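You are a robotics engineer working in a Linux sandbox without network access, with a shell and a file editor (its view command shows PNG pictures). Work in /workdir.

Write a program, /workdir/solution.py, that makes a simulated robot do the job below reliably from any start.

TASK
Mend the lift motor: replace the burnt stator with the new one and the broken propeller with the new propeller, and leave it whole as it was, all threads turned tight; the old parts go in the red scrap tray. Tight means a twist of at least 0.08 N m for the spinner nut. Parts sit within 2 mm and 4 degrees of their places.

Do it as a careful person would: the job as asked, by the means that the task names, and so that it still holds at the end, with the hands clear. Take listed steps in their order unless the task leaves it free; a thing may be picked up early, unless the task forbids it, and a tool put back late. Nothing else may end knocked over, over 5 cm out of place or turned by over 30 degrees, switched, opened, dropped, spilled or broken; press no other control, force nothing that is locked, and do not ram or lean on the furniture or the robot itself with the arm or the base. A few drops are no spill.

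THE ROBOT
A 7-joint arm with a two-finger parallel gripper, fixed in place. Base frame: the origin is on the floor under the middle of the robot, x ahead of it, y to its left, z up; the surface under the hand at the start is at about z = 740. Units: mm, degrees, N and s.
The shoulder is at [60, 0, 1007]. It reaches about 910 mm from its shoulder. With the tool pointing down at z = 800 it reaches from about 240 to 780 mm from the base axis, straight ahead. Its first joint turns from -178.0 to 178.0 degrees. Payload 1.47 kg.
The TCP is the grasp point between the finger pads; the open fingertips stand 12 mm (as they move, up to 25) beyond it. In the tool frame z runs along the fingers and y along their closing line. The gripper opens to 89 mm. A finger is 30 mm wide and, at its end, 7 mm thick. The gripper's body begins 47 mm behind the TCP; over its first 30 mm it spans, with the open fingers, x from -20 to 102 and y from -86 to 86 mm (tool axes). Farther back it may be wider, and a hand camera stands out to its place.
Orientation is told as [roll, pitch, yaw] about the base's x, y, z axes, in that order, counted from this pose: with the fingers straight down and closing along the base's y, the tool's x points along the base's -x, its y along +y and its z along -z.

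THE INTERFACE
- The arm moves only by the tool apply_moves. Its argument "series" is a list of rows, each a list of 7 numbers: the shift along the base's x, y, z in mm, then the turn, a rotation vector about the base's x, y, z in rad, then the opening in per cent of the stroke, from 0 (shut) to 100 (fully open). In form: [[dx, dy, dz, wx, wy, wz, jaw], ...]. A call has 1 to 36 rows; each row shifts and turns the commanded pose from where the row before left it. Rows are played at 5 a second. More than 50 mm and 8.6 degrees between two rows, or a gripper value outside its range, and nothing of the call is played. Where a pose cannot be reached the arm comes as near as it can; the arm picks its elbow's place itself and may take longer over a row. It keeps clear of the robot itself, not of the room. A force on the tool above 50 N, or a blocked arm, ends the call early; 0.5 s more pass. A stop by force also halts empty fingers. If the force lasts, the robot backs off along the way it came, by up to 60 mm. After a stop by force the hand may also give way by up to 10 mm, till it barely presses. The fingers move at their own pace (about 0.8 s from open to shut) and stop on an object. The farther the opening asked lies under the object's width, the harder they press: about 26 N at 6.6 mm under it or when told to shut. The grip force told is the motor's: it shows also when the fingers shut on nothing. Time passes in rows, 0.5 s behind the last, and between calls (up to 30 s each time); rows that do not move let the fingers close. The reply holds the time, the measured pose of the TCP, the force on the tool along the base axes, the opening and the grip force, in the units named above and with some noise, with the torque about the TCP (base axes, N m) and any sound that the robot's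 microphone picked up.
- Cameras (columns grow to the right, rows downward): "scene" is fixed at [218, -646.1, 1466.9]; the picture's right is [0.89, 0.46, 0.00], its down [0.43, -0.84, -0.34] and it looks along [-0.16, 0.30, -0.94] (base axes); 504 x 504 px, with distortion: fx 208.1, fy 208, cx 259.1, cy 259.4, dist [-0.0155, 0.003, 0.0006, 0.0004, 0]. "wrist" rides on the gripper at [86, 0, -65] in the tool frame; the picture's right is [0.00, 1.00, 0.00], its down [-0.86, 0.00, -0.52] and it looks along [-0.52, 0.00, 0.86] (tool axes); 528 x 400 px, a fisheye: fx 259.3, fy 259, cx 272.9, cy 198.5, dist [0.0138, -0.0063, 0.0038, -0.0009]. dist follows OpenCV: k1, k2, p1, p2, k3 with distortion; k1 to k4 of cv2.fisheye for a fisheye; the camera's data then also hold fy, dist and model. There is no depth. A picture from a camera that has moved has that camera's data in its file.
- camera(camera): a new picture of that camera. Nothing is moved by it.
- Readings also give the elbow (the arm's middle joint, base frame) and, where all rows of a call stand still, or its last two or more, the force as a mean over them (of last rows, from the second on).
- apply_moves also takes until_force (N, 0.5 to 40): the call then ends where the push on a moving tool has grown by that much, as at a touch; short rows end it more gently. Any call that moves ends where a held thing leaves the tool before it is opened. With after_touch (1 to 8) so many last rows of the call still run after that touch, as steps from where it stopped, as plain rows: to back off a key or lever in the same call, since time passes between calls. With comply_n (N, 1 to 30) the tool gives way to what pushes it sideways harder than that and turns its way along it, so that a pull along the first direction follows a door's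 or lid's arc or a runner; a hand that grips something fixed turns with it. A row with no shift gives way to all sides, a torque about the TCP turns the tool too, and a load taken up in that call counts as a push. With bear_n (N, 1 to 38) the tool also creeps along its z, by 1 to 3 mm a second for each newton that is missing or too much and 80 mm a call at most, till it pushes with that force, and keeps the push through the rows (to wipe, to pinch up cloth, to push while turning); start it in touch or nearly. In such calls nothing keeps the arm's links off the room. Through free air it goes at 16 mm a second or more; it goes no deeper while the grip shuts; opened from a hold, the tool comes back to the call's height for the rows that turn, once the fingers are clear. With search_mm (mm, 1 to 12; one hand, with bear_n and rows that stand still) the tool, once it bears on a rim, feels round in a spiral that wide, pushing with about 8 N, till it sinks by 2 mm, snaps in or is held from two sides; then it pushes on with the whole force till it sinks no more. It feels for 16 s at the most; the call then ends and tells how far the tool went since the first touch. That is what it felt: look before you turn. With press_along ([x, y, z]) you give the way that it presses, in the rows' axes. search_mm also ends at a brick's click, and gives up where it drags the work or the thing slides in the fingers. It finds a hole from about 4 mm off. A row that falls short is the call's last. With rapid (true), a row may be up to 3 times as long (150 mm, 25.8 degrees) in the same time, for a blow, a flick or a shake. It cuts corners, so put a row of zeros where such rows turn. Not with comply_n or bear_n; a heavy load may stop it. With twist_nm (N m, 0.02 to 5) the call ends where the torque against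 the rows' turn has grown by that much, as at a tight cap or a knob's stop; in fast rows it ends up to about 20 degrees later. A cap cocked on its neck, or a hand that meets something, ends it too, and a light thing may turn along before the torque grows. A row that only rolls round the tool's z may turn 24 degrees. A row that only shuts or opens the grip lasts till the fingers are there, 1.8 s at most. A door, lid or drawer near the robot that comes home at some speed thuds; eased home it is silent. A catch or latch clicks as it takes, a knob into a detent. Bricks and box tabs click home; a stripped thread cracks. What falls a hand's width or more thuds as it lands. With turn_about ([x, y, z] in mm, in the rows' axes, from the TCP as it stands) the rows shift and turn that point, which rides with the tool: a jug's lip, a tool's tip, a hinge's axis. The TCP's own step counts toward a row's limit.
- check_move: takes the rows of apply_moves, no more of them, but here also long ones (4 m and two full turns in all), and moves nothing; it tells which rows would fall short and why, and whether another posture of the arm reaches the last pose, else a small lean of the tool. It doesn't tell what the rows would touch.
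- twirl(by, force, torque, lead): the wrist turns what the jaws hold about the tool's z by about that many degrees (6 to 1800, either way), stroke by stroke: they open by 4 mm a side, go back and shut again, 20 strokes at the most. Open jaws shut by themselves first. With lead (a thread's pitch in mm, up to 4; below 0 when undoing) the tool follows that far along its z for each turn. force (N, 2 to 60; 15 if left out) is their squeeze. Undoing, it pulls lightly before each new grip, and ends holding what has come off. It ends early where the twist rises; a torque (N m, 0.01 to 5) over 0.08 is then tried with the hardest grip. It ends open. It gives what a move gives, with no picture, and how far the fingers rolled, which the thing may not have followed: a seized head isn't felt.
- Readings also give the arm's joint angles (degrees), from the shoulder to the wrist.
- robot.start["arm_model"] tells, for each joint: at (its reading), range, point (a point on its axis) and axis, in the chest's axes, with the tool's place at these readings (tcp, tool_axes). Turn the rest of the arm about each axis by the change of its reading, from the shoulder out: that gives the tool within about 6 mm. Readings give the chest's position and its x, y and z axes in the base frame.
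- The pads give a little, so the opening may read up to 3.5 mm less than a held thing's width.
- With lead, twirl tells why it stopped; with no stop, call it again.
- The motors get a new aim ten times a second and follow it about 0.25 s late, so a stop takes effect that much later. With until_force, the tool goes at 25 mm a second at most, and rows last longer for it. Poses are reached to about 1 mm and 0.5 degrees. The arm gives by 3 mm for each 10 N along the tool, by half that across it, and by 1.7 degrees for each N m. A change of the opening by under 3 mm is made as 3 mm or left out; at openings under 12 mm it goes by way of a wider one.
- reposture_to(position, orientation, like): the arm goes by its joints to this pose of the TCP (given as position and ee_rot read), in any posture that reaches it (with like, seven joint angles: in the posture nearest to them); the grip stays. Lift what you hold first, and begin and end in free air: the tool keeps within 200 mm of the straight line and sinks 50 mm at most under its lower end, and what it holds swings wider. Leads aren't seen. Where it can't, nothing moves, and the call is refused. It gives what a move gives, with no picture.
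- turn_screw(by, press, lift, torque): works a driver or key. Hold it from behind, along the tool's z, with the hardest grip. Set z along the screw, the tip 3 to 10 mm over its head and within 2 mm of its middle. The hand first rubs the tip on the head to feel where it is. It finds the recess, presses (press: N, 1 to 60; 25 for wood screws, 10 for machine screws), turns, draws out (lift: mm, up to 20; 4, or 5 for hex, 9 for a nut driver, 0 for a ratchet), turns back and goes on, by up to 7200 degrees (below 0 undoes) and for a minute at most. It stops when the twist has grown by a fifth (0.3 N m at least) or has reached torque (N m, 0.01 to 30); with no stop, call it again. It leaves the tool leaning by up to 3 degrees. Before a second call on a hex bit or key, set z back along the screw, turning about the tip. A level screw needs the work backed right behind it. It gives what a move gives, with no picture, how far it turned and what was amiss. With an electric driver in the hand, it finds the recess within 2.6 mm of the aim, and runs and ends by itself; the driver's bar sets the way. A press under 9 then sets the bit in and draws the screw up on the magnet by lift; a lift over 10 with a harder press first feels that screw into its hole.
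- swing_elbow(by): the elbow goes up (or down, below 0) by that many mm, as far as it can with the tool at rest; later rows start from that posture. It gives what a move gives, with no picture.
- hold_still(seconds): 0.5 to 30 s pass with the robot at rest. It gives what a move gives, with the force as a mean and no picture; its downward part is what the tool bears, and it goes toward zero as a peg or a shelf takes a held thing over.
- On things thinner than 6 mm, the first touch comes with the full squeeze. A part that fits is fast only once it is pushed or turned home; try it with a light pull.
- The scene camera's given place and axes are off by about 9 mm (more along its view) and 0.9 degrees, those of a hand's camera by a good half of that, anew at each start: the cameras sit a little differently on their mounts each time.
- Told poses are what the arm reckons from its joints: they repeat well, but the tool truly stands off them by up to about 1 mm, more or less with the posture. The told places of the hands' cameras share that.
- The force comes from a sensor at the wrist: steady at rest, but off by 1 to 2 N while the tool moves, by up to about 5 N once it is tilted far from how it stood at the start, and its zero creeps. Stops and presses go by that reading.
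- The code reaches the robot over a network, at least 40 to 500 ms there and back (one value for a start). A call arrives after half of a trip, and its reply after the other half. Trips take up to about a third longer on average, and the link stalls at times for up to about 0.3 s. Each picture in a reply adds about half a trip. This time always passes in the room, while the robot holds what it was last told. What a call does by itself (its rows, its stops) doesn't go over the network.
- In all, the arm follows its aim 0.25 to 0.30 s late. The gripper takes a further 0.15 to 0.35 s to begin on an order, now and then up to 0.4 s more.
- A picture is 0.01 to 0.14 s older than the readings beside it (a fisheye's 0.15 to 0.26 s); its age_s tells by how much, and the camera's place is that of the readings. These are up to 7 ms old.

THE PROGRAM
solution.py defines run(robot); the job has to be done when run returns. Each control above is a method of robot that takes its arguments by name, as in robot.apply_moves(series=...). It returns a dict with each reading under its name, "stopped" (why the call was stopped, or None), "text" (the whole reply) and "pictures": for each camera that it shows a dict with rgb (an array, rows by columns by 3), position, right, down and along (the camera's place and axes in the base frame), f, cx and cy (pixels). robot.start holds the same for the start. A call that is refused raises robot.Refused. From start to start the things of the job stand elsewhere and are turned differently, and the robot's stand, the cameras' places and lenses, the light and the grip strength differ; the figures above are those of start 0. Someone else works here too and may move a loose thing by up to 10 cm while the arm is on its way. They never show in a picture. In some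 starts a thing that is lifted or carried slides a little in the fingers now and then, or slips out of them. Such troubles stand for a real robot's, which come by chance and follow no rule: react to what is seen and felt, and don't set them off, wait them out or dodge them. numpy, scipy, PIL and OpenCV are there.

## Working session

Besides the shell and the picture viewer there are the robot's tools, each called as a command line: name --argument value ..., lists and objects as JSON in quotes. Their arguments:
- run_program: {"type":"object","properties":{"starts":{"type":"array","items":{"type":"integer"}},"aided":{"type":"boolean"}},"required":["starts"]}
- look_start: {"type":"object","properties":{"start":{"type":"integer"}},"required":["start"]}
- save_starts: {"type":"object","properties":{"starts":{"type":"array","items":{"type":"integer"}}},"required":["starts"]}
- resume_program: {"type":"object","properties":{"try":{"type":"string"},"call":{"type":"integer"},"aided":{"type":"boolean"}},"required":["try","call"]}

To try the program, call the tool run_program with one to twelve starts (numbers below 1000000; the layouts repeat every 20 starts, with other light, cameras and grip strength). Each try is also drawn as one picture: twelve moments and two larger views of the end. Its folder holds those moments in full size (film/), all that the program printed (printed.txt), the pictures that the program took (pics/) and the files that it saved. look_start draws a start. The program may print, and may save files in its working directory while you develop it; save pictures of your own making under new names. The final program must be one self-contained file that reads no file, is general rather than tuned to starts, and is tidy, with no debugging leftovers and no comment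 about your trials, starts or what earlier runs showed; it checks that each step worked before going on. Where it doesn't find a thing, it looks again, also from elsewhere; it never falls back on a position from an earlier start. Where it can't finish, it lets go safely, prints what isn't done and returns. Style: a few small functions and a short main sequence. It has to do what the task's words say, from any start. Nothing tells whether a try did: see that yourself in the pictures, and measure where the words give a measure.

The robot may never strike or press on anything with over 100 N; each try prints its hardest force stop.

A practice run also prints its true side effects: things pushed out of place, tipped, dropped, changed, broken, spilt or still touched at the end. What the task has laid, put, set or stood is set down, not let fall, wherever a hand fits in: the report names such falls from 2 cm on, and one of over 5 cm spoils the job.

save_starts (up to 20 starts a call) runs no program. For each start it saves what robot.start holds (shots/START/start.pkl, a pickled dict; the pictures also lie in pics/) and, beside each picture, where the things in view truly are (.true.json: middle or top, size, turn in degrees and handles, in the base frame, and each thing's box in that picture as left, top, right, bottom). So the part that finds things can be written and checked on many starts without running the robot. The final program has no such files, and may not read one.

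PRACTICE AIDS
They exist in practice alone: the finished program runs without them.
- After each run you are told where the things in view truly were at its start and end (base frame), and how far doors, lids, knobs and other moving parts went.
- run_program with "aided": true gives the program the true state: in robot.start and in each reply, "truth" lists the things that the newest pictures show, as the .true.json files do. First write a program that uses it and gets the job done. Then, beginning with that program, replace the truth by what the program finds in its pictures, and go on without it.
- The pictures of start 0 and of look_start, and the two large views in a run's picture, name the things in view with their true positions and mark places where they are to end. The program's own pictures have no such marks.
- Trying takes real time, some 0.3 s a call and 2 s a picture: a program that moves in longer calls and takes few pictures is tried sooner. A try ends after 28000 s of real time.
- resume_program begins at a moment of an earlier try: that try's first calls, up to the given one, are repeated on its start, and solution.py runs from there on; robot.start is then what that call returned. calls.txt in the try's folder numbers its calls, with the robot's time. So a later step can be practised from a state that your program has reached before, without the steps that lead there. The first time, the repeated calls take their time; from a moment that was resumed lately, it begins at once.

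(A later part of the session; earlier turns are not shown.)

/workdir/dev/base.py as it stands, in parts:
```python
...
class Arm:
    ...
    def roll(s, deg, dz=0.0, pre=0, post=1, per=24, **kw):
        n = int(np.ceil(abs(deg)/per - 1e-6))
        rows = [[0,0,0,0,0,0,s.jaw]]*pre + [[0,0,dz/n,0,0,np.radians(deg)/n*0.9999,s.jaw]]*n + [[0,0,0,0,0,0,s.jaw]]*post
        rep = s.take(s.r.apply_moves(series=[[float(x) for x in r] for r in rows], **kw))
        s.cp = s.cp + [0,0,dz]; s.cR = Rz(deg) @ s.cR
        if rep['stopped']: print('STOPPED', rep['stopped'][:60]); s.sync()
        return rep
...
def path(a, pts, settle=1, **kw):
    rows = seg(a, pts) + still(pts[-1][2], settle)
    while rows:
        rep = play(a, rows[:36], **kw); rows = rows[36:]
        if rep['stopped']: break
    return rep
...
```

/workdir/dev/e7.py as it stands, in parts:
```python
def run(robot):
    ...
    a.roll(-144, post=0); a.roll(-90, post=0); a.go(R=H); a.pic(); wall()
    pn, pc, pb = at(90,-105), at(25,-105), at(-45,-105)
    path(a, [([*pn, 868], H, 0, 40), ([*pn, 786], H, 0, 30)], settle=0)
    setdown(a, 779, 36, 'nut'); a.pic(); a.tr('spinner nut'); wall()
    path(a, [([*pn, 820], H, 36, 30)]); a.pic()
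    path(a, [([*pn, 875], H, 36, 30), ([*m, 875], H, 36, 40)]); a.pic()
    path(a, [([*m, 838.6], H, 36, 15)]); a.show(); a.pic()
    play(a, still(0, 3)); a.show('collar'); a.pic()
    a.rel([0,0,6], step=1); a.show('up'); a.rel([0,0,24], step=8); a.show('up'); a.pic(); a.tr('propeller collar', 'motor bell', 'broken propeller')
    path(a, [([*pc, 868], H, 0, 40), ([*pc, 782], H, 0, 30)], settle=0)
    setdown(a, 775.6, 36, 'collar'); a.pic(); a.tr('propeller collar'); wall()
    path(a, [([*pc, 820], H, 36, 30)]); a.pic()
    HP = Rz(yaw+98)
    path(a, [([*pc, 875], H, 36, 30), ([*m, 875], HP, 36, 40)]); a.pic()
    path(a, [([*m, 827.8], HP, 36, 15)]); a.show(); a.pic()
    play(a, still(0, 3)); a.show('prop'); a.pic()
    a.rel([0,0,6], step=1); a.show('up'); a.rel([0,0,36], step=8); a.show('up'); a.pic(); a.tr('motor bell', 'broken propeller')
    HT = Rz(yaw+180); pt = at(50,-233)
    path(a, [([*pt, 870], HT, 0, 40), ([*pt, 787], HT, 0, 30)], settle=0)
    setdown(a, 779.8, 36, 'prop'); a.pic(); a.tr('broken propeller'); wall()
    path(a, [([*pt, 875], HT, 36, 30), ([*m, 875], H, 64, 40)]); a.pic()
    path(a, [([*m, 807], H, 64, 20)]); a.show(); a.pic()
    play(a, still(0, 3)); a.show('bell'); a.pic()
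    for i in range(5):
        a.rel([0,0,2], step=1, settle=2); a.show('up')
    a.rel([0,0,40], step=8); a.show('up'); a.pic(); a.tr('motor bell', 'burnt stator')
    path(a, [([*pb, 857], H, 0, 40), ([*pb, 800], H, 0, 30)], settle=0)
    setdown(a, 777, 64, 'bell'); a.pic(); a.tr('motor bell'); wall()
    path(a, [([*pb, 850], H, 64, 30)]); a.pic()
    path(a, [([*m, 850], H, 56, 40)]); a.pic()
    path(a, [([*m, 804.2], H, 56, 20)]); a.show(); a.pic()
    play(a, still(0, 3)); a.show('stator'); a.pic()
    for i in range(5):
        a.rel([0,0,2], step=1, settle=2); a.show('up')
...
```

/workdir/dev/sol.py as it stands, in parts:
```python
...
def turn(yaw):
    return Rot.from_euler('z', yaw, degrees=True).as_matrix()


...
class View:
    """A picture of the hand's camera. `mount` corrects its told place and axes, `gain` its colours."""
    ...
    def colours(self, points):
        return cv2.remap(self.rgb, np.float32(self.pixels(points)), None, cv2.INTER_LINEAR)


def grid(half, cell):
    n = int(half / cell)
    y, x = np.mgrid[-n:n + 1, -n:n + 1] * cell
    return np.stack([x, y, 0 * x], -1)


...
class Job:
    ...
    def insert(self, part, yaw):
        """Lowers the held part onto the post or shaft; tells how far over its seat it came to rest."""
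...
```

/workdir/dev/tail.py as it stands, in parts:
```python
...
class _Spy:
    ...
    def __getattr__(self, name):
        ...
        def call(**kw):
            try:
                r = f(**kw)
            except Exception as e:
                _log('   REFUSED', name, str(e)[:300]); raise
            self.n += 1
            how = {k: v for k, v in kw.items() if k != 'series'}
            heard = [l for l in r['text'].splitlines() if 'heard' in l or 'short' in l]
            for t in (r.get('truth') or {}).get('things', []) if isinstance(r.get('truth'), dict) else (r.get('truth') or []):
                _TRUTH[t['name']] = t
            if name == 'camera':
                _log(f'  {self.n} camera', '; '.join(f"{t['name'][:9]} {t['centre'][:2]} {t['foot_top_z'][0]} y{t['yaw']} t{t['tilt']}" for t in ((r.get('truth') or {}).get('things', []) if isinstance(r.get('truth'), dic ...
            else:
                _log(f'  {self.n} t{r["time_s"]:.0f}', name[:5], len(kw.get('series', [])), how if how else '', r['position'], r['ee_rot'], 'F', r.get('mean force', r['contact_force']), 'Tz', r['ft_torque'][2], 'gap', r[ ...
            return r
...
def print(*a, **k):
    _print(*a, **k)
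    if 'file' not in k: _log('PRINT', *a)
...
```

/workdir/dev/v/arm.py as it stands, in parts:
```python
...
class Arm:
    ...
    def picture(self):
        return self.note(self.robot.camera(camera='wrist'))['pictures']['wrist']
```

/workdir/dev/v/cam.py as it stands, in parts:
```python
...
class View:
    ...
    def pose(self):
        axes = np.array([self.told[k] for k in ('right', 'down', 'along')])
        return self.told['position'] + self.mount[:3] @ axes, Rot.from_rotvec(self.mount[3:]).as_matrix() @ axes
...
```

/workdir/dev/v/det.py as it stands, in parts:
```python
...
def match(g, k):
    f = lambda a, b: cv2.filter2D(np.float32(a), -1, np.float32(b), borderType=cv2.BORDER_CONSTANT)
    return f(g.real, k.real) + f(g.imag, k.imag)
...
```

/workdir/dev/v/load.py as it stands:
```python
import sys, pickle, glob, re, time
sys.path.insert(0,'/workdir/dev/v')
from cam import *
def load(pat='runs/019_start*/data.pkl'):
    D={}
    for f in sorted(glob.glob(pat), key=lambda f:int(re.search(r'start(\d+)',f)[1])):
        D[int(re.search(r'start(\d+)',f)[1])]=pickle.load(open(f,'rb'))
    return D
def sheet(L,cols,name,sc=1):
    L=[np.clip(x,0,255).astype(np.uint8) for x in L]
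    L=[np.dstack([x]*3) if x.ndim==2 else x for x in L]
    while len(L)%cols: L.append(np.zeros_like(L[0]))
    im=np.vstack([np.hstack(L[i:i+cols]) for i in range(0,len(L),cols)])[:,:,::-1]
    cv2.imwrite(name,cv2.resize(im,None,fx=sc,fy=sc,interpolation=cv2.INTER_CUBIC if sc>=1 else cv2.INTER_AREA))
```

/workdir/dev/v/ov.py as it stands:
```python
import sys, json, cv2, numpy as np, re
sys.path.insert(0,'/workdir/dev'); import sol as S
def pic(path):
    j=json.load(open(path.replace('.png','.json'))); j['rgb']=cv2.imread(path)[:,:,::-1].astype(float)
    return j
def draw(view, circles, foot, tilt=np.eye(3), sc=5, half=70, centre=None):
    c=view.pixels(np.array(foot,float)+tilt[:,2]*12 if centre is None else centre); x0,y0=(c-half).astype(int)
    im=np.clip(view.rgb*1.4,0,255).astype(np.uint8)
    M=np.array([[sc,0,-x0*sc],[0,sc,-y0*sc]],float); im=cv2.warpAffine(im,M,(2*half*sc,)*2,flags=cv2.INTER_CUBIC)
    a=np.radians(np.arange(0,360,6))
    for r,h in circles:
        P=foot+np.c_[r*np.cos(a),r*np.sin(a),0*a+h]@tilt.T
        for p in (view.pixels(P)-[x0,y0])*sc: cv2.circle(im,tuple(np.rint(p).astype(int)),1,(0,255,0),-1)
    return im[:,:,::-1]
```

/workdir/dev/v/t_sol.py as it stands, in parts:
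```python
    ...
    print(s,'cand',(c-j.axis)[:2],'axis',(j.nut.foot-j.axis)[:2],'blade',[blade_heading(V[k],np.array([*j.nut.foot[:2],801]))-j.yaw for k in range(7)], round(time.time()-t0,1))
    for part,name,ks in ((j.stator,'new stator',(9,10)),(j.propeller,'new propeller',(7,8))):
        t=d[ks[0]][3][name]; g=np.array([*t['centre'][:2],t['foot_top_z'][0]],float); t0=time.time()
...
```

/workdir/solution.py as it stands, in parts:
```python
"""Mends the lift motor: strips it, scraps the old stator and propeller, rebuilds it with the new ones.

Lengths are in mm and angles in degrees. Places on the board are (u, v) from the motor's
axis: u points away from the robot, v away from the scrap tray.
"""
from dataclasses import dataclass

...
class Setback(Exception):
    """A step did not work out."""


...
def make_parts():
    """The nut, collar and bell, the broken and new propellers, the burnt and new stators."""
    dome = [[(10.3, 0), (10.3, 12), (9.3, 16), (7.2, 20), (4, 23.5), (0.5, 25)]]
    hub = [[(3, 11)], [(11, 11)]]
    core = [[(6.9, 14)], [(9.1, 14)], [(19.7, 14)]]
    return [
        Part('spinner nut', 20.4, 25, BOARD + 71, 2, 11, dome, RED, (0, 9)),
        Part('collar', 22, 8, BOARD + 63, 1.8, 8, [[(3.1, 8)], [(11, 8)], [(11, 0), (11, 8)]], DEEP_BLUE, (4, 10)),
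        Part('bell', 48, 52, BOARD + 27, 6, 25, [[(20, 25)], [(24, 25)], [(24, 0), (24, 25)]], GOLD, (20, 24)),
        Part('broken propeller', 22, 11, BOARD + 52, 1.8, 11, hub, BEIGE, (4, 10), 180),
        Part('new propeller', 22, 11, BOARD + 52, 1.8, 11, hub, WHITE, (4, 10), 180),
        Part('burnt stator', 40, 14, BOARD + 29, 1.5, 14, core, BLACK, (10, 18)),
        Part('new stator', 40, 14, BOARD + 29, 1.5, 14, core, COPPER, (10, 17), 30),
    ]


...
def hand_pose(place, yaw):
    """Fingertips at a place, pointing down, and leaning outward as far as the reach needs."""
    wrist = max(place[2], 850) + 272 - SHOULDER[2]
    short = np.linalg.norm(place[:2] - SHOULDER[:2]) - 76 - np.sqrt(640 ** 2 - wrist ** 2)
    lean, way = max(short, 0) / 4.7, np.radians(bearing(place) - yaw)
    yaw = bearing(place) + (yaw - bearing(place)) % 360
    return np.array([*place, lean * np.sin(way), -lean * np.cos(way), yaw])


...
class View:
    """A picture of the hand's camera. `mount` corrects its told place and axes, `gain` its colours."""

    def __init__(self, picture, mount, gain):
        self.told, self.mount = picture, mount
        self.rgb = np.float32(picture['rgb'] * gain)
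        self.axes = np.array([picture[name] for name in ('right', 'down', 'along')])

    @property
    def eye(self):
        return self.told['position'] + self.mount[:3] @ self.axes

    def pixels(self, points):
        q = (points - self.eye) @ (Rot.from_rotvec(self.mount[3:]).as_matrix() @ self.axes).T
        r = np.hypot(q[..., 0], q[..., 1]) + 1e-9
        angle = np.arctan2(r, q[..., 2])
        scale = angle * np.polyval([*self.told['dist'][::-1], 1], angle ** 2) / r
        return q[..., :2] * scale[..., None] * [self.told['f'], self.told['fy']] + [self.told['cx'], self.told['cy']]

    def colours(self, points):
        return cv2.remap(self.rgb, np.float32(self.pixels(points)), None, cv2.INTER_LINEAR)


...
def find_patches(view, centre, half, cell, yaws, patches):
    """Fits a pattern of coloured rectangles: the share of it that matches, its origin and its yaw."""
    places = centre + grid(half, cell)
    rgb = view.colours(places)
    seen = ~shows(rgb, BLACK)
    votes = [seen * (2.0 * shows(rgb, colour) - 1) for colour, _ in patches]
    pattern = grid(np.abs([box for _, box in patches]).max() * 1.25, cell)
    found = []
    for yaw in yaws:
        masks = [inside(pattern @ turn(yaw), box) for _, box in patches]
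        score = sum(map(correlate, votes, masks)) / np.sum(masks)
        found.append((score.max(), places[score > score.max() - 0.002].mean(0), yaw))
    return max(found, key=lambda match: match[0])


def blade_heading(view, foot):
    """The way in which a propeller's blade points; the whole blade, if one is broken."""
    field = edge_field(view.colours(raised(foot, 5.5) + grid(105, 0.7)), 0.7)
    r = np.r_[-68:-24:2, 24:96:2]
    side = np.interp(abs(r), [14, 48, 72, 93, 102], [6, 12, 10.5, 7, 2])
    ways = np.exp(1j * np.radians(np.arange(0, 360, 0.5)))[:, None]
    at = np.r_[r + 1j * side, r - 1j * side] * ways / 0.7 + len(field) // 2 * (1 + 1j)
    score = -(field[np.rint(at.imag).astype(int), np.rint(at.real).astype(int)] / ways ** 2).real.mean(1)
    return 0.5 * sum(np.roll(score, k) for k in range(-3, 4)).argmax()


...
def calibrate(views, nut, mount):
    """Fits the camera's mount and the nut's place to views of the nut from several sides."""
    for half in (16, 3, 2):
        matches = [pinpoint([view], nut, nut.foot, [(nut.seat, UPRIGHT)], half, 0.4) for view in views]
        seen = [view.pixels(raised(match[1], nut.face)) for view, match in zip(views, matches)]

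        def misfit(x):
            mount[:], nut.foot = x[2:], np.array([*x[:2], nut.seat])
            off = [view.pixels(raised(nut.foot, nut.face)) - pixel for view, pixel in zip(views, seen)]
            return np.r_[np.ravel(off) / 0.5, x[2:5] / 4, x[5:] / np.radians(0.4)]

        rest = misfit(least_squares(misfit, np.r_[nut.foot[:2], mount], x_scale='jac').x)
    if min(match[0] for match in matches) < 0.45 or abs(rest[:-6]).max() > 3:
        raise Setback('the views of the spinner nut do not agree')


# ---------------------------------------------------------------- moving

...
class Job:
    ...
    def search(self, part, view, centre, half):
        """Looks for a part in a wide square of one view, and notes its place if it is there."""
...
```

View /tmp/a.png

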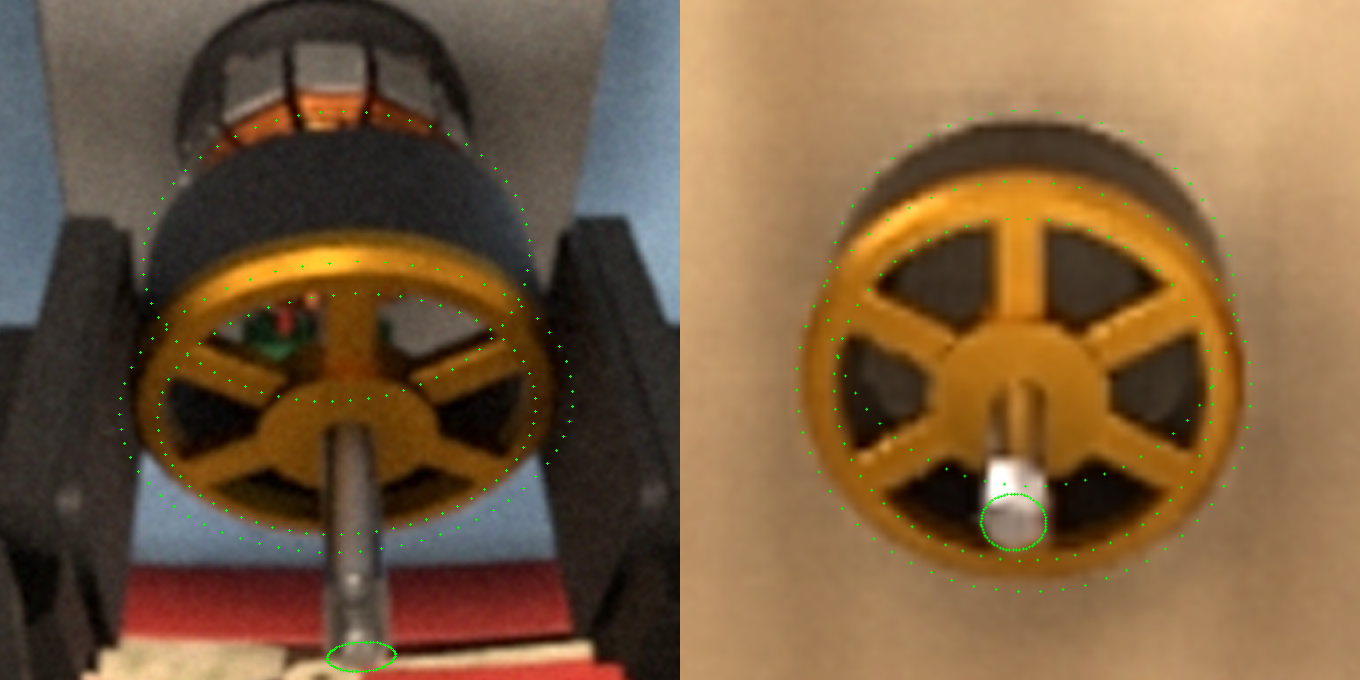

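```bash
cd /workdir && cp dev/sol.py dev/sol_v1.py && cat > dev/v/t2.py <<'EOF'
# table edge in board frame for all layouts, from the start wrist+scene pictures
import sys,pickle,json,numpy as np,cv2
sys.path.insert(0,'dev'); sys.path.insert(0,'dev/v'); import sol_v1 as S
from load import load, sheet
D=load(); L=[]
for s,d in D.items():
    tn=d[1][3]['spinner nut']; yaw=tn['yaw']+90; ax=np.array([*tn['centre'][:2],740.])
    v=S.View(d[0][1],np.zeros(6),np.ones(3))
    g=S.grid(480,3)+[-80,0,0]; im=v.colours(ax+g@S.turn(yaw).T).copy()
    for u in (-200,-330): cv2.line(im,(int((u+80)/3+160),0),(int((u+80)/3+160),320),(0,255,0),1)
    cv2.putText(im,str(s),(5,20),0,0.7,(255,255,0),2); L.append(im)
sheet(L,4,'/tmp/a.png')
EOF
python3 dev/v/t2.py
```

```text
(no output)
```

View /tmp/a.png

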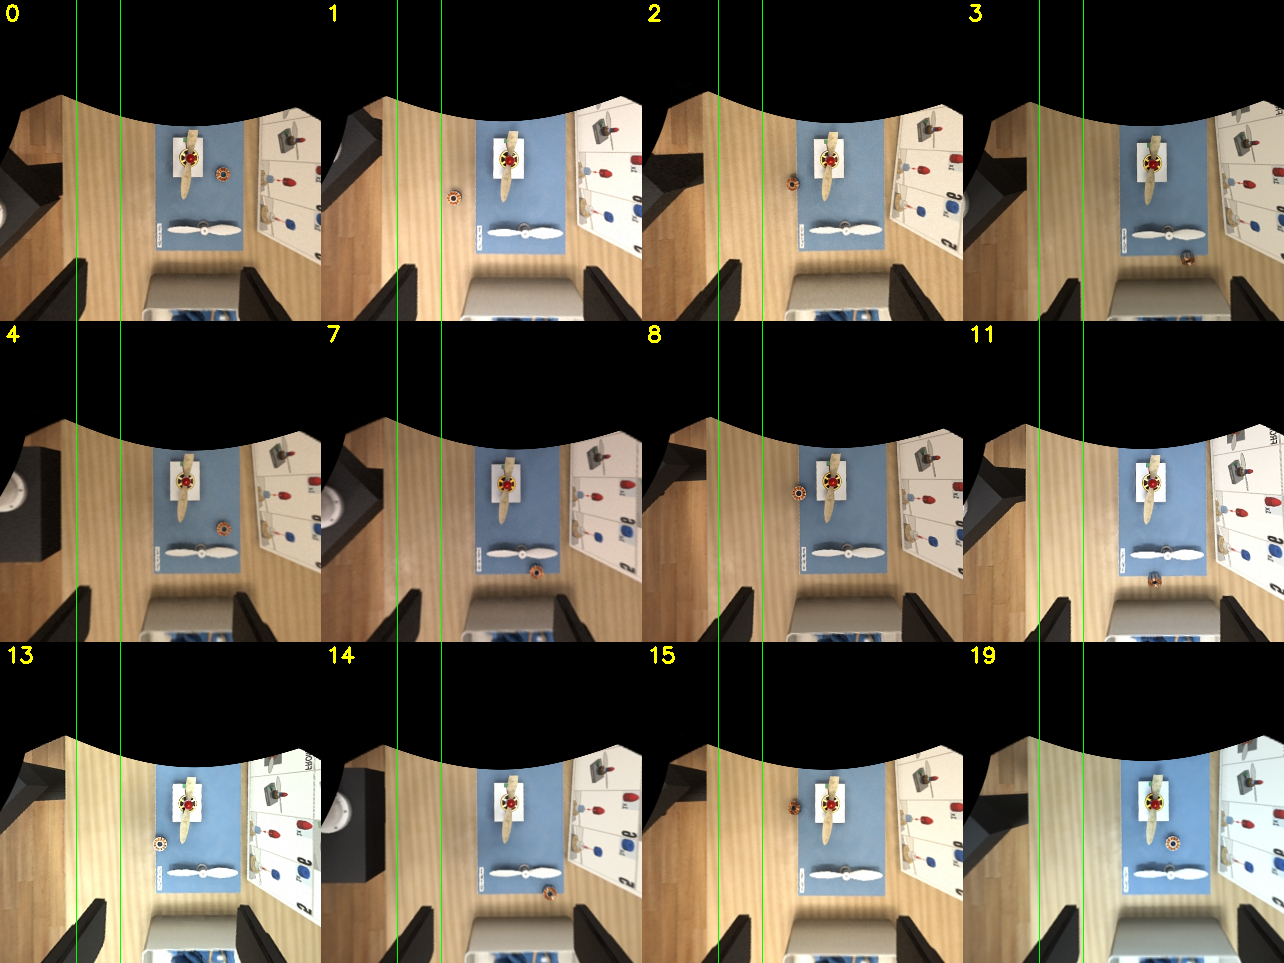

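```bash
cd /workdir && cat > dev/sol.py <<'EOF'
"""Mends the lift motor: strips it, scraps the old stator and propeller, rebuilds it with the new ones.

Lengths are in mm and angles in degrees. Places on the board are (u, v) from the motor's
axis: u points away from the robot, v away from the scrap tray. A tilt is a level vector:
its length is the angle by which a part's axis leans, its direction the way it leans.
"""
from dataclasses import dataclass
from typing import NamedTuple

import cv2
import numpy as np
from scipy.ndimage import maximum_filter1d
from scipy.optimize import least_squares
from scipy.spatial.transform import Rotation as Rot

# Heights of what a part can rest on.
TABLE = 740.0
BOARD = TABLE + 9
TRAY_FLOOR, TRAY_RIM = BOARD + 4, BOARD + 24
PEG, BLOCK, POST = BOARD + 12, BOARD + 18, BOARD + 44

# Rectangles as (u from, u to, v from, v to).
BOARD_SIZE, BLOCK_SIZE, TRAY_SIZE = (-95, 165, -275, 275), (-42, 42, -55, 55), (-122, 122, -57, 57)
WORK_AREA = (-370, 200, -400, 340)

# Colours as ranges of hue, saturation and value.
RED = (-15, 14), (0.5, 1), (0.12, 9)
COPPER = (12, 31), (0.44, 1), (0.2, 9)
GOLD = (28, 62), (0.62, 1), (0.15, 9)
BEIGE = (25, 60), (0.12, 0.45), (0.15, 9)
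PALE_BLUE = (185, 235), (0.1, 0.5), (0.25, 9)
DEEP_BLUE = (180, 235), (0.48, 1), (0.15, 9)
WHITE = (0, 360), (0, 0.22), (0.3, 9)
BLACK = (0, 360), (0, 1), (0, 0.27)
BOARD_RGB = np.array([118.0, 143.0, 170.0])

SHOULDER = np.array([60.0, 0.0, 1007.0])
FINGER = 25.0  # from the TCP to the tips of the nearly shut fingers
GIVE = np.array([0.15, 0.15, 0.3])  # mm per N
PITCH_RANGE = (-25, 68)  # beyond it the hand's body meets the table
STROKE, THREAD_PITCH, THREAD_LENGTH = 300.0, 1.0, 6.3
UPRIGHT = np.zeros(2)
TRIES = 8


class Setback(Exception):
    """A step did not work out."""


class Match(NamedTuple):
    """How well a part's looks fit a pose, the middle of its face there, and how it rests."""
    score: float
    spot: np.ndarray
    support: float
    tilt: np.ndarray


@dataclass(eq=False)
class Part:
    name: str
    width: float
    height: float
    seat: float  # height of its foot on the motor
    hold: float  # height of the fingertips over its foot
    face: float  # height of its top face over its foot
    pieces: list  # (colour, discs): each piece is the hull of some discs (radius, height)
    leans: tuple  # angles at which it comes to lie when it is not upright
    repeat: float = 0.0  # it looks the same after this turn; 0 for any
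    lined_up: float = 0.0  # its heading on the motor
    foot: np.ndarray = None
    tilt: np.ndarray = None
    heading: float = 0.0
    fitted: bool = False

    @property
    def bladed(self):
        return self.repeat == 180

    @property
    def length(self):
        return 202 if self.bladed else self.width

    def spot(self):
        return self.foot + self.face * tipped(self.tilt)[:, 2]

    def note(self, match):
        self.foot, self.tilt = match.spot - self.face * tipped(match.tilt)[:, 2], match.tilt


def make_parts():
    """The nut, collar and bell, the broken and new propellers, the burnt and new stators."""
    def ring(colour, radius, height, *holes):
        return [(None, [(radius, 0), (radius, height)]), (colour, [(radius, height)]), *((None, [(r, height)]) for r in holes)]

    dome = [(RED, [(10.3, 0), (10.3, 12), (9.3, 16), (7.2, 20), (4, 23.5), (0.5, 25)])]
    bell = [(BLACK, [(23.2, 0), (23.2, 21)]), (GOLD, [(23.2, 21), (23.2, 23), (22, 24)]), (None, [(19.4, 24)]),
            (GOLD, [(9.5, 24.5)]), (None, [(3, 25), (3, 52)])]
    return [
        Part('spinner nut', 20.4, 25, BOARD + 71, 2, 11, dome, (90,)),
        Part('collar', 22, 8, BOARD + 63, 1.8, 8, ring(DEEP_BLUE, 11, 8, 3.1), (24, 90)),
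        Part('bell', 48, 52, BOARD + 27, 6, 24, bell, (18, 90, 126), 60),
        Part('broken propeller', 22, 11, BOARD + 52, 1.8, 11, ring(BEIGE, 11, 11, 3), (), 180),
        Part('new propeller', 22, 11, BOARD + 52, 1.8, 11, ring(WHITE, 11, 11, 3), (), 180),
        Part('burnt stator', 40, 14, BOARD + 29, 1.5, 14, ring(BLACK, 19.7, 14, 6.9), (21, 90)),
        Part('new stator', 40, 14, BOARD + 29, 1.5, 14, ring(COPPER, 19.7, 14, 9.1, 6.9), (21, 90), 30),
    ]


# ---------------------------------------------------------------- geometry

def turn(yaw):
    return Rot.from_euler('z', yaw, degrees=True).as_matrix()


def tipped(tilt):
    return Rot.from_rotvec([-tilt[1], tilt[0], 0], degrees=True).as_matrix()


def attitude(pose):
    return Rot.from_euler('xyz', pose[3:], degrees=True)


def wrap(angle, period=360.0):
    return (angle + period / 2) % period - period / 2


def direction(vector):
    return np.degrees(np.arctan2(vector[1], vector[0]))


def bearing(place):
    return direction(place[:2] - SHOULDER[:2])


def apart(a, b):
    return np.linalg.norm(a[..., :2] - b[..., :2], axis=-1)


def raised(pose, by):
    return pose + by * np.eye(len(pose))[2]


def circle(count):
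    angles = np.linspace(0, 2 * np.pi, count, endpoint=False)
    return np.c_[np.cos(angles), np.sin(angles)]


def rims(discs):
    return np.vstack([np.c_[radius * circle(40), np.full(40, height)] for radius, height in discs])


def inside(places, box, margin=0):
    u, v = places[..., 0], places[..., 1]
    return (u > box[0] - margin) & (u < box[1] + margin) & (v > box[2] - margin) & (v < box[3] + margin)


def border(box, centre, yaw, top):
    corners = np.array([[u, v, 0] for u, v in zip(np.repeat(box[:2], 2), np.roll(np.repeat(box[2:], 2), -1))])
    edges = np.vstack([np.linspace(a, b, 60) for a, b in zip(corners, np.roll(corners, 1, 0))])
    return edges @ turn(yaw).T + [*centre[:2], top]


def hand_pose(place, yaw):
    """Fingertips at a place, pointing down, and leaning outward as far as the reach needs."""
    wrist = max(place[2], 850) + 272 - SHOULDER[2]
    short = apart(place, SHOULDER) - 76 - np.sqrt(640 ** 2 - wrist ** 2)
    lean, way = max(short, 0) / 4.7, np.radians(bearing(place) - yaw)
    yaw = bearing(place) + (yaw - bearing(place)) % 360
    return np.array([*place, lean * np.sin(way), -lean * np.cos(way), yaw])


def room(pose, points, width, length=0):
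    """How far some points are from the hand, opened round a part of that size."""
    x, y, z = attitude(pose).inv().apply(points - pose[:3]).T
    across = abs(y) - width / 2 - np.interp(z, [0, 30, 70], [15, 20, 65])
    ahead, behind = (np.where(z > 62, body, max(16, length / 2)) for body in (115, 45))
    return np.maximum.reduce([across, -x - ahead, x - behind])[z > -1].min(initial=99)


# ---------------------------------------------------------------- seeing

class View:
    """A picture of the hand's camera. `mount` corrects its told place and axes, `gain` its colours."""

    def __init__(self, picture, mount, gain):
        self.told, self.mount = picture, mount
        self.rgb = np.float32(picture['rgb'] * gain)
        self.axes = np.array([picture[name] for name in ('right', 'down', 'along')])

    @property
    def eye(self):
        return self.told['position'] + self.mount[:3] @ self.axes

    def pixels(self, points):
        q = (points - self.eye) @ (Rot.from_rotvec(self.mount[3:]).as_matrix() @ self.axes).T
        r = np.hypot(q[..., 0], q[..., 1]) + 1e-9
        angle = np.arctan2(r, q[..., 2])
        scale = angle * np.polyval([*self.told['dist'][::-1], 1], angle ** 2) / r
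        return q[..., :2] * scale[..., None] * [self.told['f'], self.told['fy']] + [self.told['cx'], self.told['cy']]

    def colours(self, points):
        return cv2.remap(self.rgb, np.float32(self.pixels(points)), None, cv2.INTER_LINEAR)


def grid(half, cell):
    n = int(half / cell)
    y, x = np.mgrid[-n:n + 1, -n:n + 1] * cell
    return np.stack([x, y, 0 * x], -1)


def shows(rgb, colour):
    hue, sat, value = cv2.split(cv2.cvtColor(rgb / 255, cv2.COLOR_RGB2HSV))
    (h0, h1), (s0, s1), (v0, v1) = colour
    return ((hue - h0) % 360 <= h1 - h0) & (sat >= s0) & (sat <= s1) & (value >= v0) & (value <= v1)


def correlate(field, kernel):
    return cv2.filter2D(np.float32(field), -1, np.float32(kernel), borderType=cv2.BORDER_CONSTANT)


def slopes(layers, cell):
    """Edges as complex numbers, with twice the angle of their normal."""
    gy, gx = np.gradient(cv2.GaussianBlur(layers, (0, 0), max(0.6, 0.5 / cell)), axis=(0, 1))
    return ((gx + 1j * gy) ** 2).sum(-1) / min(cell, 1.0) ** 2


def edge_field(rgb, cell):
    """The edges of a picture, with a size that nears 1 where they are clear."""
    field = slopes(np.log(rgb + 25), cell)
    return field / (abs(field) + 0.06 ** 2)


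def sketch(part, tilt, eye, n, cell):
    """Layers with the ground and each piece of a part, as `eye` sees them in the level plane of its face."""
    axes = tipped(tilt)
    level = eye @ axes[:, 2] + part.face
    layers = np.zeros((2 * n + 1, 2 * n + 1, len(part.pieces) + 1), np.float32)
    layers[..., 0] = 1
    for k in np.argsort([-abs(np.mean(discs, 0)[1] - level) for _, discs in part.pieces], kind='stable'):
        points = (rims(part.pieces[k][1]) - [0, 0, part.face]) @ axes.T
        flat = eye[:2] + (points - eye)[:, :2] * eye[2] / (eye[2] - points[:, 2:])
        fine = np.zeros((8 * n + 4,) * 2, np.uint8)
        cv2.fillConvexPoly(fine, cv2.convexHull(np.int32(((flat / cell + n) * 4 + 1.5) * 16)), 255, shift=4)
        cover = cv2.resize(fine, layers.shape[:2], interpolation=cv2.INTER_AREA) / np.float32(255)
        layers *= 1 - cover[..., None]
        layers[..., k + 1] = cover
    return layers


def likeness(view, part, spot, tilt, half, cell):
    """Maps of how well a part's edges and colours match with its face at the places round `spot`."""
    n = int((part.width / 2 + 20) / cell)
    rgb = view.colours(spot + grid((int(half / cell) + n + 0.5) * cell, cell))
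    layers = sketch(part, tilt, view.eye - spot, n, cell)
    field, kernel = edge_field(rgb, cell), slopes(layers, cell)
    edges = (correlate(field.real, kernel.real) + correlate(field.imag, kernel.imag)) / abs(kernel).sum()
    around = abs(cv2.distanceTransform(np.uint8(layers[..., 0] > 0.5), cv2.DIST_L2, 3) * cell - 10) < 4
    tints = []
    for colour in {colour for colour, _ in part.pieces if colour}:
        mask = layers[..., 1:][..., [piece[0] == colour for piece in part.pieces]].sum(-1)
        tints.append(correlate(shows(rgb, colour), mask / (mask.sum() + 1) - around / around.sum()))
    return np.array([edges, np.mean(tints, 0)])[:, n:-n, n:-n]


def pinpoint(views, part, guess, rests, half, cell=0.5):
    """The best match near a guess among some rests, each the height of a support and a tilt."""
    matches = []
    outline = rims([disc for _, discs in part.pieces for disc in discs]) - [0, 0, part.face]
    for support, tilt in rests:
        spot = np.array([*guess[:2], support - (outline @ tipped(tilt)[2]).min()])
        edges, tint = np.mean([likeness(view, part, spot, tilt, half, cell) for view in views], 0)
        score = edges + np.minimum(tint, 0.2) - 0.2
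        j, i = np.add(np.unravel_index(score[1:-1, 1:-1].argmax(), score[1:-1, 1:-1].shape), 1)
        finer = [(a - c) / 2 / min(a - 2 * b + c, -1e-6) for a, b, c in (score[j, i - 1:i + 2], score[j - 1:j + 2, i])]
        matches.append(Match(score[j, i], spot + grid(half, cell)[j, i] + cell * np.clip([*finer, 0], -1, 1), support, tilt))
    return max(matches, key=lambda match: match.score)


def rests(part, supports):
    tilts = [UPRIGHT, *(angle * way for angle in part.leans for way in circle(8 if angle < 45 else 16))]
    return [(support, tilt) for support in supports for tilt in tilts]


def settle(views, part, guess, supports):
    """How a part lies near a guess: upright, unless a tilt fits clearly better."""
    best = pinpoint(views, part, guess, rests(part, supports), 14, 1.0)
    for step in (12, 12, 6, 3) if part.leans else ():
        tilts = [best.tilt, *(best.tilt + step * circle(8))]
        best = pinpoint(views, part, best.spot, [(best.support, tilt) for tilt in tilts], 5, 0.8)
    upright = pinpoint(views, part, guess, [(support, UPRIGHT) for support in supports], 14, 0.8)
    return upright if upright.score > best.score - 0.06 or not part.leans else best


def candidates(view, part, centre, half, allowed):
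    """The likeliest few places of a part's face in a wide square."""
    places = centre + grid(half, 1.5)
    score = likeness(view, part, centre, UPRIGHT, half, 1.5).sum(0) * allowed(places)
    for _ in range(4):
        place = places.reshape(-1, 3)[score.argmax()]
        score[apart(places, place) < 25] = 0
        yield place


def find_patches(view, centre, half, cell, yaws, patches):
    """Fits a pattern of coloured rectangles: the share of it that matches, its origin and its yaw."""
    places = centre + grid(half, cell)
    rgb = view.colours(places)
    seen = ~shows(rgb, BLACK)
    votes = [seen * (2.0 * shows(rgb, colour) - 1) for colour, _ in patches]
    pattern = grid(np.abs([box for _, box in patches]).max() * 1.25, cell)
    found = []
    for yaw in yaws:
        masks = [inside(pattern @ turn(yaw), box) for _, box in patches]
        score = sum(map(correlate, votes, masks)) / np.sum(masks)
        found.append((score.max(), places[score > score.max() - 0.002].mean(0), yaw))
    return max(found, key=lambda match: match[0])


def blade_heading(view, foot):
    """The way in which a propeller's blade points; the whole blade, if one is broken."""
    field = edge_field(view.colours(raised(foot, 5.5) + grid(105, 0.7)), 0.7)
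    r = np.r_[-68:-24:2, 24:96:2]
    side = np.interp(abs(r), [14, 48, 72, 93, 102], [6, 12, 10.5, 7, 2])
    ways = np.exp(1j * np.radians(np.arange(0, 360, 0.5)))[:, None]
    at = np.r_[r + 1j * side, r - 1j * side] * ways / 0.7 + len(field) // 2 * (1 + 1j)
    score = -(field[np.rint(at.imag).astype(int), np.rint(at.real).astype(int)] / ways ** 2).real.mean(1)
    return 0.5 * sum(np.roll(score, k) for k in range(-3, 4)).argmax()


def heading_of(view, part, foot):
    """The way in which a blade of a part points, or one of the dark gaps between its teeth or spokes."""
    if part.bladed:
        return blade_heading(view, foot)
    places, count = grid(17, 0.4), 360 / part.repeat
    spot = places[..., 0] + 1j * places[..., 1]
    band = (abs(spot) > 10) & (abs(spot) < 17)
    rgb = view.colours(raised(foot, part.face) + places)[band]
    dark = rgb[:, 2] - rgb[:, 0] if count == 6 else -rgb.sum(-1)
    return np.degrees(np.angle(((dark - dark.mean()) * np.exp(1j * count * np.angle(spot[band]))).sum())) / count


def calibrate(views, nut, mount):
    """Fits the camera's mount and the nut's place to views of the nut from several sides."""
    for half in (16, 3, 2):
        matches = [pinpoint([view], nut, nut.foot, [(nut.seat, UPRIGHT)], half, 0.4) for view in views]
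        seen = [view.pixels(match.spot) for view, match in zip(views, matches)]

        def misfit(x):
            mount[:], nut.foot = x[2:], np.array([*x[:2], nut.seat])
            off = [view.pixels(raised(nut.foot, nut.face)) - pixel for view, pixel in zip(views, seen)]
            return np.r_[np.ravel(off) / 0.5, x[2:5] / 4, x[5:] / np.radians(0.4)]

        rest = misfit(least_squares(misfit, np.r_[nut.foot[:2], mount], x_scale='jac').x)
    if min(match.score for match in matches) < 0.4 or abs(rest[:-6]).max() > 3:
        raise Setback('the views of the spinner nut do not agree')

EOF
python3 - <<'EOF'
s=open('/workdir/dev/sol_v1.py').read()
a=s.index("# ---------------------------------------------------------------- moving")
open('/workdir/dev/sol.py','a').write('\n'+s[a:])
EOF
cat > dev/v/t3.py <<'EOF'
# offline test of settle() on the collected stator / propeller views and on run 020 pictures
from load import *
sys.path.insert(0,'dev'); import sol as S
from sol import *
from ov import pic
np.set_printoptions(precision=1,suppress=True,linewidth=200)
D=load()
for s,d in D.items():
    P=make_parts(); mount=np.zeros(6); gain=np.ones(3)
    tn=d[1][3]['spinner nut']; yaw=tn['yaw']+90; axis=np.array(tn['centre'],float); P[0].foot=np.array([*axis[:2]+[3,-3],820.])
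    ov=S.View(d[0][1],mount,gain); rgb=ov.colours(np.array([*axis[:2],749])+turn(yaw)@[35,0,0]+grid(125,4)); gain[:]=BOARD_RGB/np.median(rgb[shows(rgb,PALE_BLUE)],0); gain/=gain.mean()
    V=[S.View(x[1],mount,gain) for x in d]
    calibrate([V[1],V[2],V[3],V[5]],P[0],mount)
    print(s,'axis',(P[0].foot-axis)[:2],mount[:3],end=' ')
    for part,name,ks in ((P[6],'new stator',(9,10)),(P[4],'new propeller',(7,8))):
        t=d[ks[0]][3][name]; c=np.array(t['centre'],float); t0=time.time()
        m=settle([V[k] for k in ks],part,c+[3,-4,0],[740,749]+[761]*part.bladed); part.note(m)
        print('|',name[4:8],t['tilt'],round(float(m.score),2),m.support,m.tilt,part.foot+tipped(m.tilt)[:,2]*part.height/2-c,round(wrap(heading_of(V[ks[1]],part,part.foot)-t['yaw'],part.repeat),1),round(time.time()-t0,1),end=' ')
    print()
EOF
python3 dev/v/t3.py
```

```text
0 axis [ 0.8 -0.3] [-3.9  3.8  8.4] | stat 0 0.68 749 [0. 0.] [ 0.4 -0.3  0. ] 15.0 2.0 | prop 0 0.56 761 [0. 0.] [ 0.2 -0.3  0.5] 0.5 0.1 
1 axis [-0.6 -0.1] [-1.9  0.8  9.2] | stat 0 0.56 740 [0. 0.] [-1.  -2.4  0. ] -15.0 1.6 | prop 0 0.63 761 [0. 0.] [ 0.4 -1.6  0.5] 0.5 0.1 
2 axis [ 0.2 -0.3] [0.4 2.4 5.1] | stat 19 0.61 740 [-8.8 17.8] [-1.  -1.4  0.3] -14.3 1.5 | prop 0 0.56 761 [0. 0.] [ 0.7 -0.3  0.5] 0.0 0.1 
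3 axis [0.3 0.3] [ 5.3 -3.2  0.5] | stat 24 0.56 740 [17. 17.] [-0.4 -0.4  0.4] -9.7 1.8 | prop 0 0.62 761 [0. 0.] [0.8 0.4 0.5] 0.0 0.1 
4 axis [ 0.1 -0.9] [-6.4  1.8  2.8] | stat 0 0.73 749 [0. 0.] [ 0.3 -1.   0. ] 14.1 1.7 | prop 0 0.51 761 [0. 0.] [-0.2 -1.1  0.5] 0.0 0.1 
7 axis [-1.1 -0.8] [-3.2 -1.  -7.9] | stat 0 0.66 749 [0. 0.] [-2.6 -2.   0. ] 14.4 1.5 | prop 0 0.56 761 [0. 0.] [-1.1 -0.8  0.5] 0.5 0.1 
8 axis [ 0.1 -0.6] [6.6 1.4 4.5] | stat 0 0.61 749 [0. 0.] [-0.9 -0.5  0. ] 14.7 1.4 | prop 0 0.66 761 [0. 0.] [-1.6  0.2  0.5] 0.0 0.1 
11 axis [0.1 1.2] [ 1.2 -1.4  4.4] | stat 21 0.56 740 [14.8 14.8] [-0.5  0.3 -0.4] -12.8 1.5 | prop 0 0.53 761 [0. 0.] [-0.8  0.6  0.5] 0.5 0.1 
13 axis [ 0.3 -0.8] [-1.3  3.  -3.7] | stat 0 0.59 749 [0. 0.] [-0.4 -0.9  0. ] 14.5 1.4 | prop 0 0.58 761 [0. 0.] [-1.6  0.7  0.5] 0.5 0.1 
14 axis [0.  0.5] [ 2.1  3.5 -1.2] | stat 0 0.68 749 [0. 0.] [-0.2 -0.9  0. ] 14.2 1.6 | prop 0 0.57 761 [0. 0.] [0.4 0.4 0.5] 0.0 0.1 
15 axis [ 0.3 -0.5] [-0.  -0.8  1.2] | stat 20 0.61 740 [-8.8 14.8] [-0.  -1.2 -0.5] -9.4 1.4 | prop 0 0.63 761 [0. 0.] [-1.   0.5  0.5] 0.5 0.1 
19 axis [ 0.8 -0.6] [5.2 0.9 8.8] | stat 0 0.68 749 [0. 0.] [-0.9 -0.2  0. ] 15.0 1.4 | prop 0 0.56 761 [0. 0.] [ 0.7 -0.2  0.5] 0.0 0.1 
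```

```bash
cd /workdir && cat > dev/v/t4.py <<'EOF'
from load import *
sys.path.insert(0,'dev'); import sol as S
from sol import *
from ov import pic, draw
D=load(); L=[]
for s in (1,7,15):
    d=D[s]; P=make_parts(); mount=np.zeros(6); gain=np.ones(3)
    axis=np.array(d[1][3]['spinner nut']['centre'],float); P[0].foot=np.array([*axis[:2],820.])
    V=[S.View(x[1],mount,gain) for x in d]; calibrate([V[1],V[2],V[3],V[5]],P[0],mount)
    c=np.array(d[9][3]['new stator']['centre'],float); part=P[6]
    m=settle([V[9],V[10]],part,c,[740,749]); part.note(m)
    L.append(draw(V[10],[(19.7,0),(19.7,14),(9.1,14),(6.9,14)],part.foot,tipped(m.tilt),sc=5,half=50))
m=np.zeros(6); P=make_parts(); import glob; fs=sorted(glob.glob('runs/020_start8/pics/*wrist.png')); P[0].foot=np.array([542,-436,820.]); calibrate([S.View(pic(f),m,np.ones(3)) for f in fs[2:6]],P[0],m)
L.append(cv2.resize(draw(S.View(pic('runs/020_start8/pics/103_wrist.png'),m,1),[(19.7,0),(19.7,14),(9.1,14),(6.9,14)],np.array([542.38,-436.51,803.3]),sc=4,half=70),(500,500)))
L.append(cv2.resize(draw(S.View(pic('runs/020_start8/pics/168_wrist.png'),m,1),[(11,0),(11,8),(3.1,8)],np.array([540.7,-437.6,837.]),sc=6,half=45),(500,500)))
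L.append(cv2.resize(draw(S.View(pic('runs/020_start8/pics/145_wrist.png'),m,1),[(11,0),(11,11),(3,11)],np.array([541.37,-436.2,838.68]),sc=6,half=45),(500,500)))
cv2.imwrite('/tmp/a.png',np.vstack([np.hstack(L[:3]),np.hstack(L[3:])]))
EOF
python3 dev/v/t4.py
```

```text
(no output)
```

View /tmp/a.png

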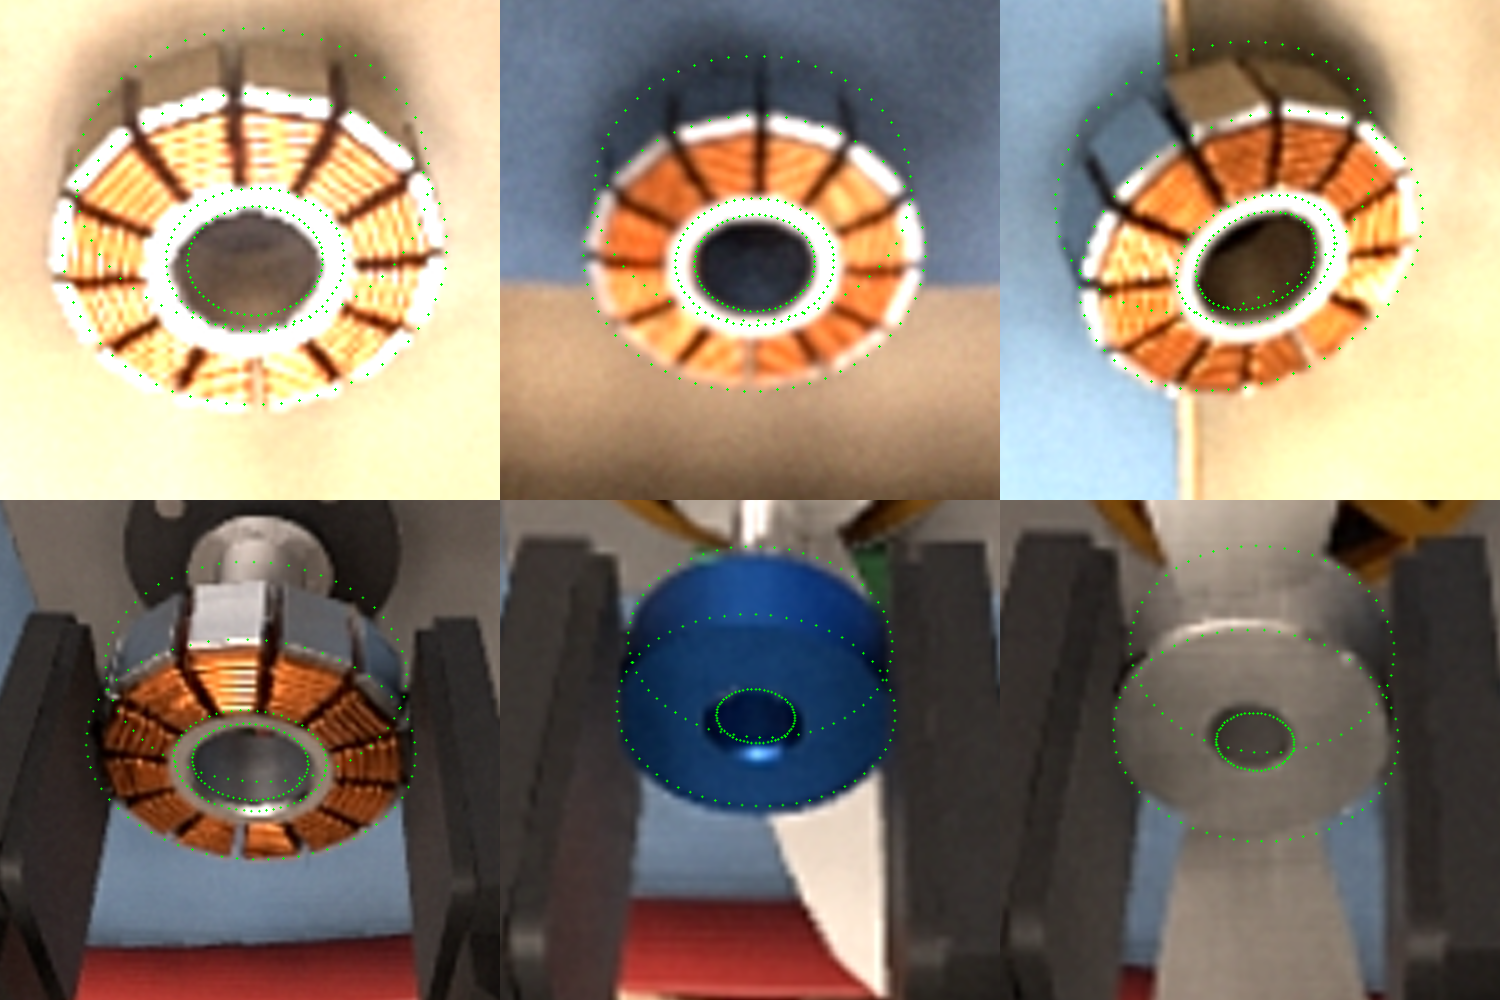

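```bash
cd /workdir && cat > dev/v/t5.py <<'EOF'
from load import *
sys.path.insert(0,'dev'); import sol as S
from sol import *
from ov import pic
import glob
np.set_printoptions(precision=2,suppress=True,linewidth=200)
D=load(); cases={'stator':[], 'prop':[], 'bell':[], 'collar':[], 'burnt':[]}
for s,d in D.items():
    P=make_parts(); mount=np.zeros(6); gain=np.ones(3)
    axis=np.array(d[1][3]['spinner nut']['centre'],float); P[0].foot=np.array([*axis[:2],820.])
    V=[S.View(x[1],mount,gain) for x in d]; calibrate([V[1],V[2],V[3],V[5]],P[0],mount)
    t=d[9][3]['new stator']
    if t['tilt']==0: cases['stator']+=[([V[10]],np.array(t['centre'],float),t['foot_top_z'][0]),([V[9]],np.array(t['centre'],float),t['foot_top_z'][0])]
    t=d[7][3]['new propeller']; cases['prop']+=[([V[8]],np.array(t['centre'],float),761)]
names={'new stato':'stator','new prope':'prop','motor bel':'bell','propeller':'collar','burnt sta':'burnt'}
for s in (0,4,8,14,19):
    fs=sorted(glob.glob(f'runs/020_start{s}/pics/*wrist.png'))[1:]; lines=[l for l in open(f'runs/020_start{s}/log.txt') if re.match(r'  \d+ camera',l)]
    m=np.zeros(6); P=make_parts(); x=re.search(r'spinner n \[(.*?), (.*?)\]',lines[1]); P[0].foot=np.array([float(x[1]),float(x[2]),820.])
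    n=len([l for l in lines if int(l.split()[0])<20]); calibrate([S.View(pic(f),m,np.ones(3)) for f in fs[n-4:n]],P[0],m)
    seen=set()
    for f,l in list(zip(fs,lines))[n:]:
        v=S.View(pic(f),m,np.ones(3))
        for nm,x,y,z,t in re.findall(r'(?:camera |; )(.{9}) \[(.*?), (.*?)\] (\S+) y\S+ t(\d+)',l):
            c=np.array([float(x),float(y),float(z)]); d=c-v.eye
            if nm in names and int(t)<2 and np.linalg.norm(d)<190 and d@v.axes[2]/np.linalg.norm(d)>0.9:
                on=np.hypot(*(c-P[0].foot)[:2])<1.5 and c[2] in (778,776,801)
                key=(nm,round(c[2]/5),round(np.linalg.norm(d)/20))
                if not on and key not in seen: seen.add(key); cases[names[nm]].append(([v],c,c[2]))
pickle.dump(cases,open('/tmp/cases.pkl','wb')); print({k:len(v) for k,v in cases.items()})
EOF
python3 dev/v/t5.py; cat > dev/v/t6.py <<'EOF'
from load import *
sys.path.insert(0,'dev'); import sol as S
from sol import *
np.set_printoptions(precision=2,suppress=True,linewidth=200)
cases=pickle.load(open('/tmp/cases.pkl','rb')); P=make_parts()
def ev(part,cs):
    R=[]
    for V,c,z in cs:
        low=min(h for _,d in part.pieces for r,h in d)
        m=pinpoint(V,part,c,[(z+low,UPRIGHT)],4,0.5); w=(V[0].eye-c)[:2]; w=-V[0].axes[1][:2]; w=w/np.linalg.norm(w); e=(m.spot-c)[:2]
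        R.append([m.score,e@w,e@[-w[1],w[0]]])
    return np.array(R)
def fit(name,part,make,x):
    x=np.array(x,float); cs=cases[name]
    def f(x): part.pieces=make(*x); return ev(part,cs)[:,0].mean()
    best=f(x); print(name,'start',best)
    for step in (0.6,0.3):
        for k in range(len(x)):
            for sg in (1,-1):
                while True:
                    y=x.copy(); y[k]+=sg*step; s=f(y)
                    if s>best+1e-3: best,x=s,y
                    else: break
    f(x); R=ev(part,cs); print(name,x,'score',R[:,0].mean().round(2),R[:,0].min().round(2),'bias',R[:,1:].mean(0),'sd',R[:,1:].std(0),flush=True)
w=sys.argv[1]
if w=='a':
    fit('stator',P[6],lambda r,h0,h1,rc,hc,ro,ri,hr:[(None,[(r,h0),(r,h1)]),(None,[(r,h1)]),(COPPER,[(rc,hc)]),(None,[(ro,hr)]),(None,[(ri,hr)])],[19.5,2,12.5,17.5,13.5,9.4,7,14])
    fit('collar',P[1],lambda r,h,ri:[(DEEP_BLUE,[(r,0),(r,h)]),(DEEP_BLUE,[(r,h)]),(None,[(ri,h)])],[11,8,3.5])
else:
    fit('bell',P[2],lambda r,h0,h1,h2,ri,rh,hh,rs:[(BLACK,[(r,h0),(r,h1)]),(GOLD,[(r,h1),(r,h2-1),(r-1,h2)]),(None,[(ri,h2)]),(GOLD,[(rh,hh)]),(None,[(rs,25),(rs,52)])],[23.2,0,21,24,19.4,9.5,24.5,3])
    fit('prop',P[4],lambda r,h,ri:[(None,[(r,0),(r,h)]),(WHITE,[(r,h)]),(None,[(ri,h)])],[11,11,3.3])
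EOF
(python3 dev/v/t6.py a > /tmp/a.txt &  python3 dev/v/t6.py b > /tmp/b.txt; wait); cat /tmp/a.txt /tmp/b.txt
```

```text
{'stator': 27, 'prop': 14, 'bell': 15, 'collar': 9, 'burnt': 5}
stator start 0.5796071467576204
stator [20.1  2.  13.1 18.1 13.5 10.   7.6 14.6] score 0.63 0.54 bias [ 0.62 -0.04] sd [0.95 0.43]
collar start 0.8416841559939914
collar [10.7  7.7  3.2] score 0.85 0.36 bias [-0.55 -0.59] sd [0.35 0.67]
bell start 0.6414547284444173
bell [22.6  2.7 19.2 24.6 21.5  9.5 24.5  2.4] score 0.79 0.62 bias [ 1.55 -0.6 ] sd [0.74 1.3 ]
prop start 0.590822978743485
prop [10.7 10.4  3.6] score 0.62 0.24 bias [-0.45 -0.13] sd [0.74 0.65]
```

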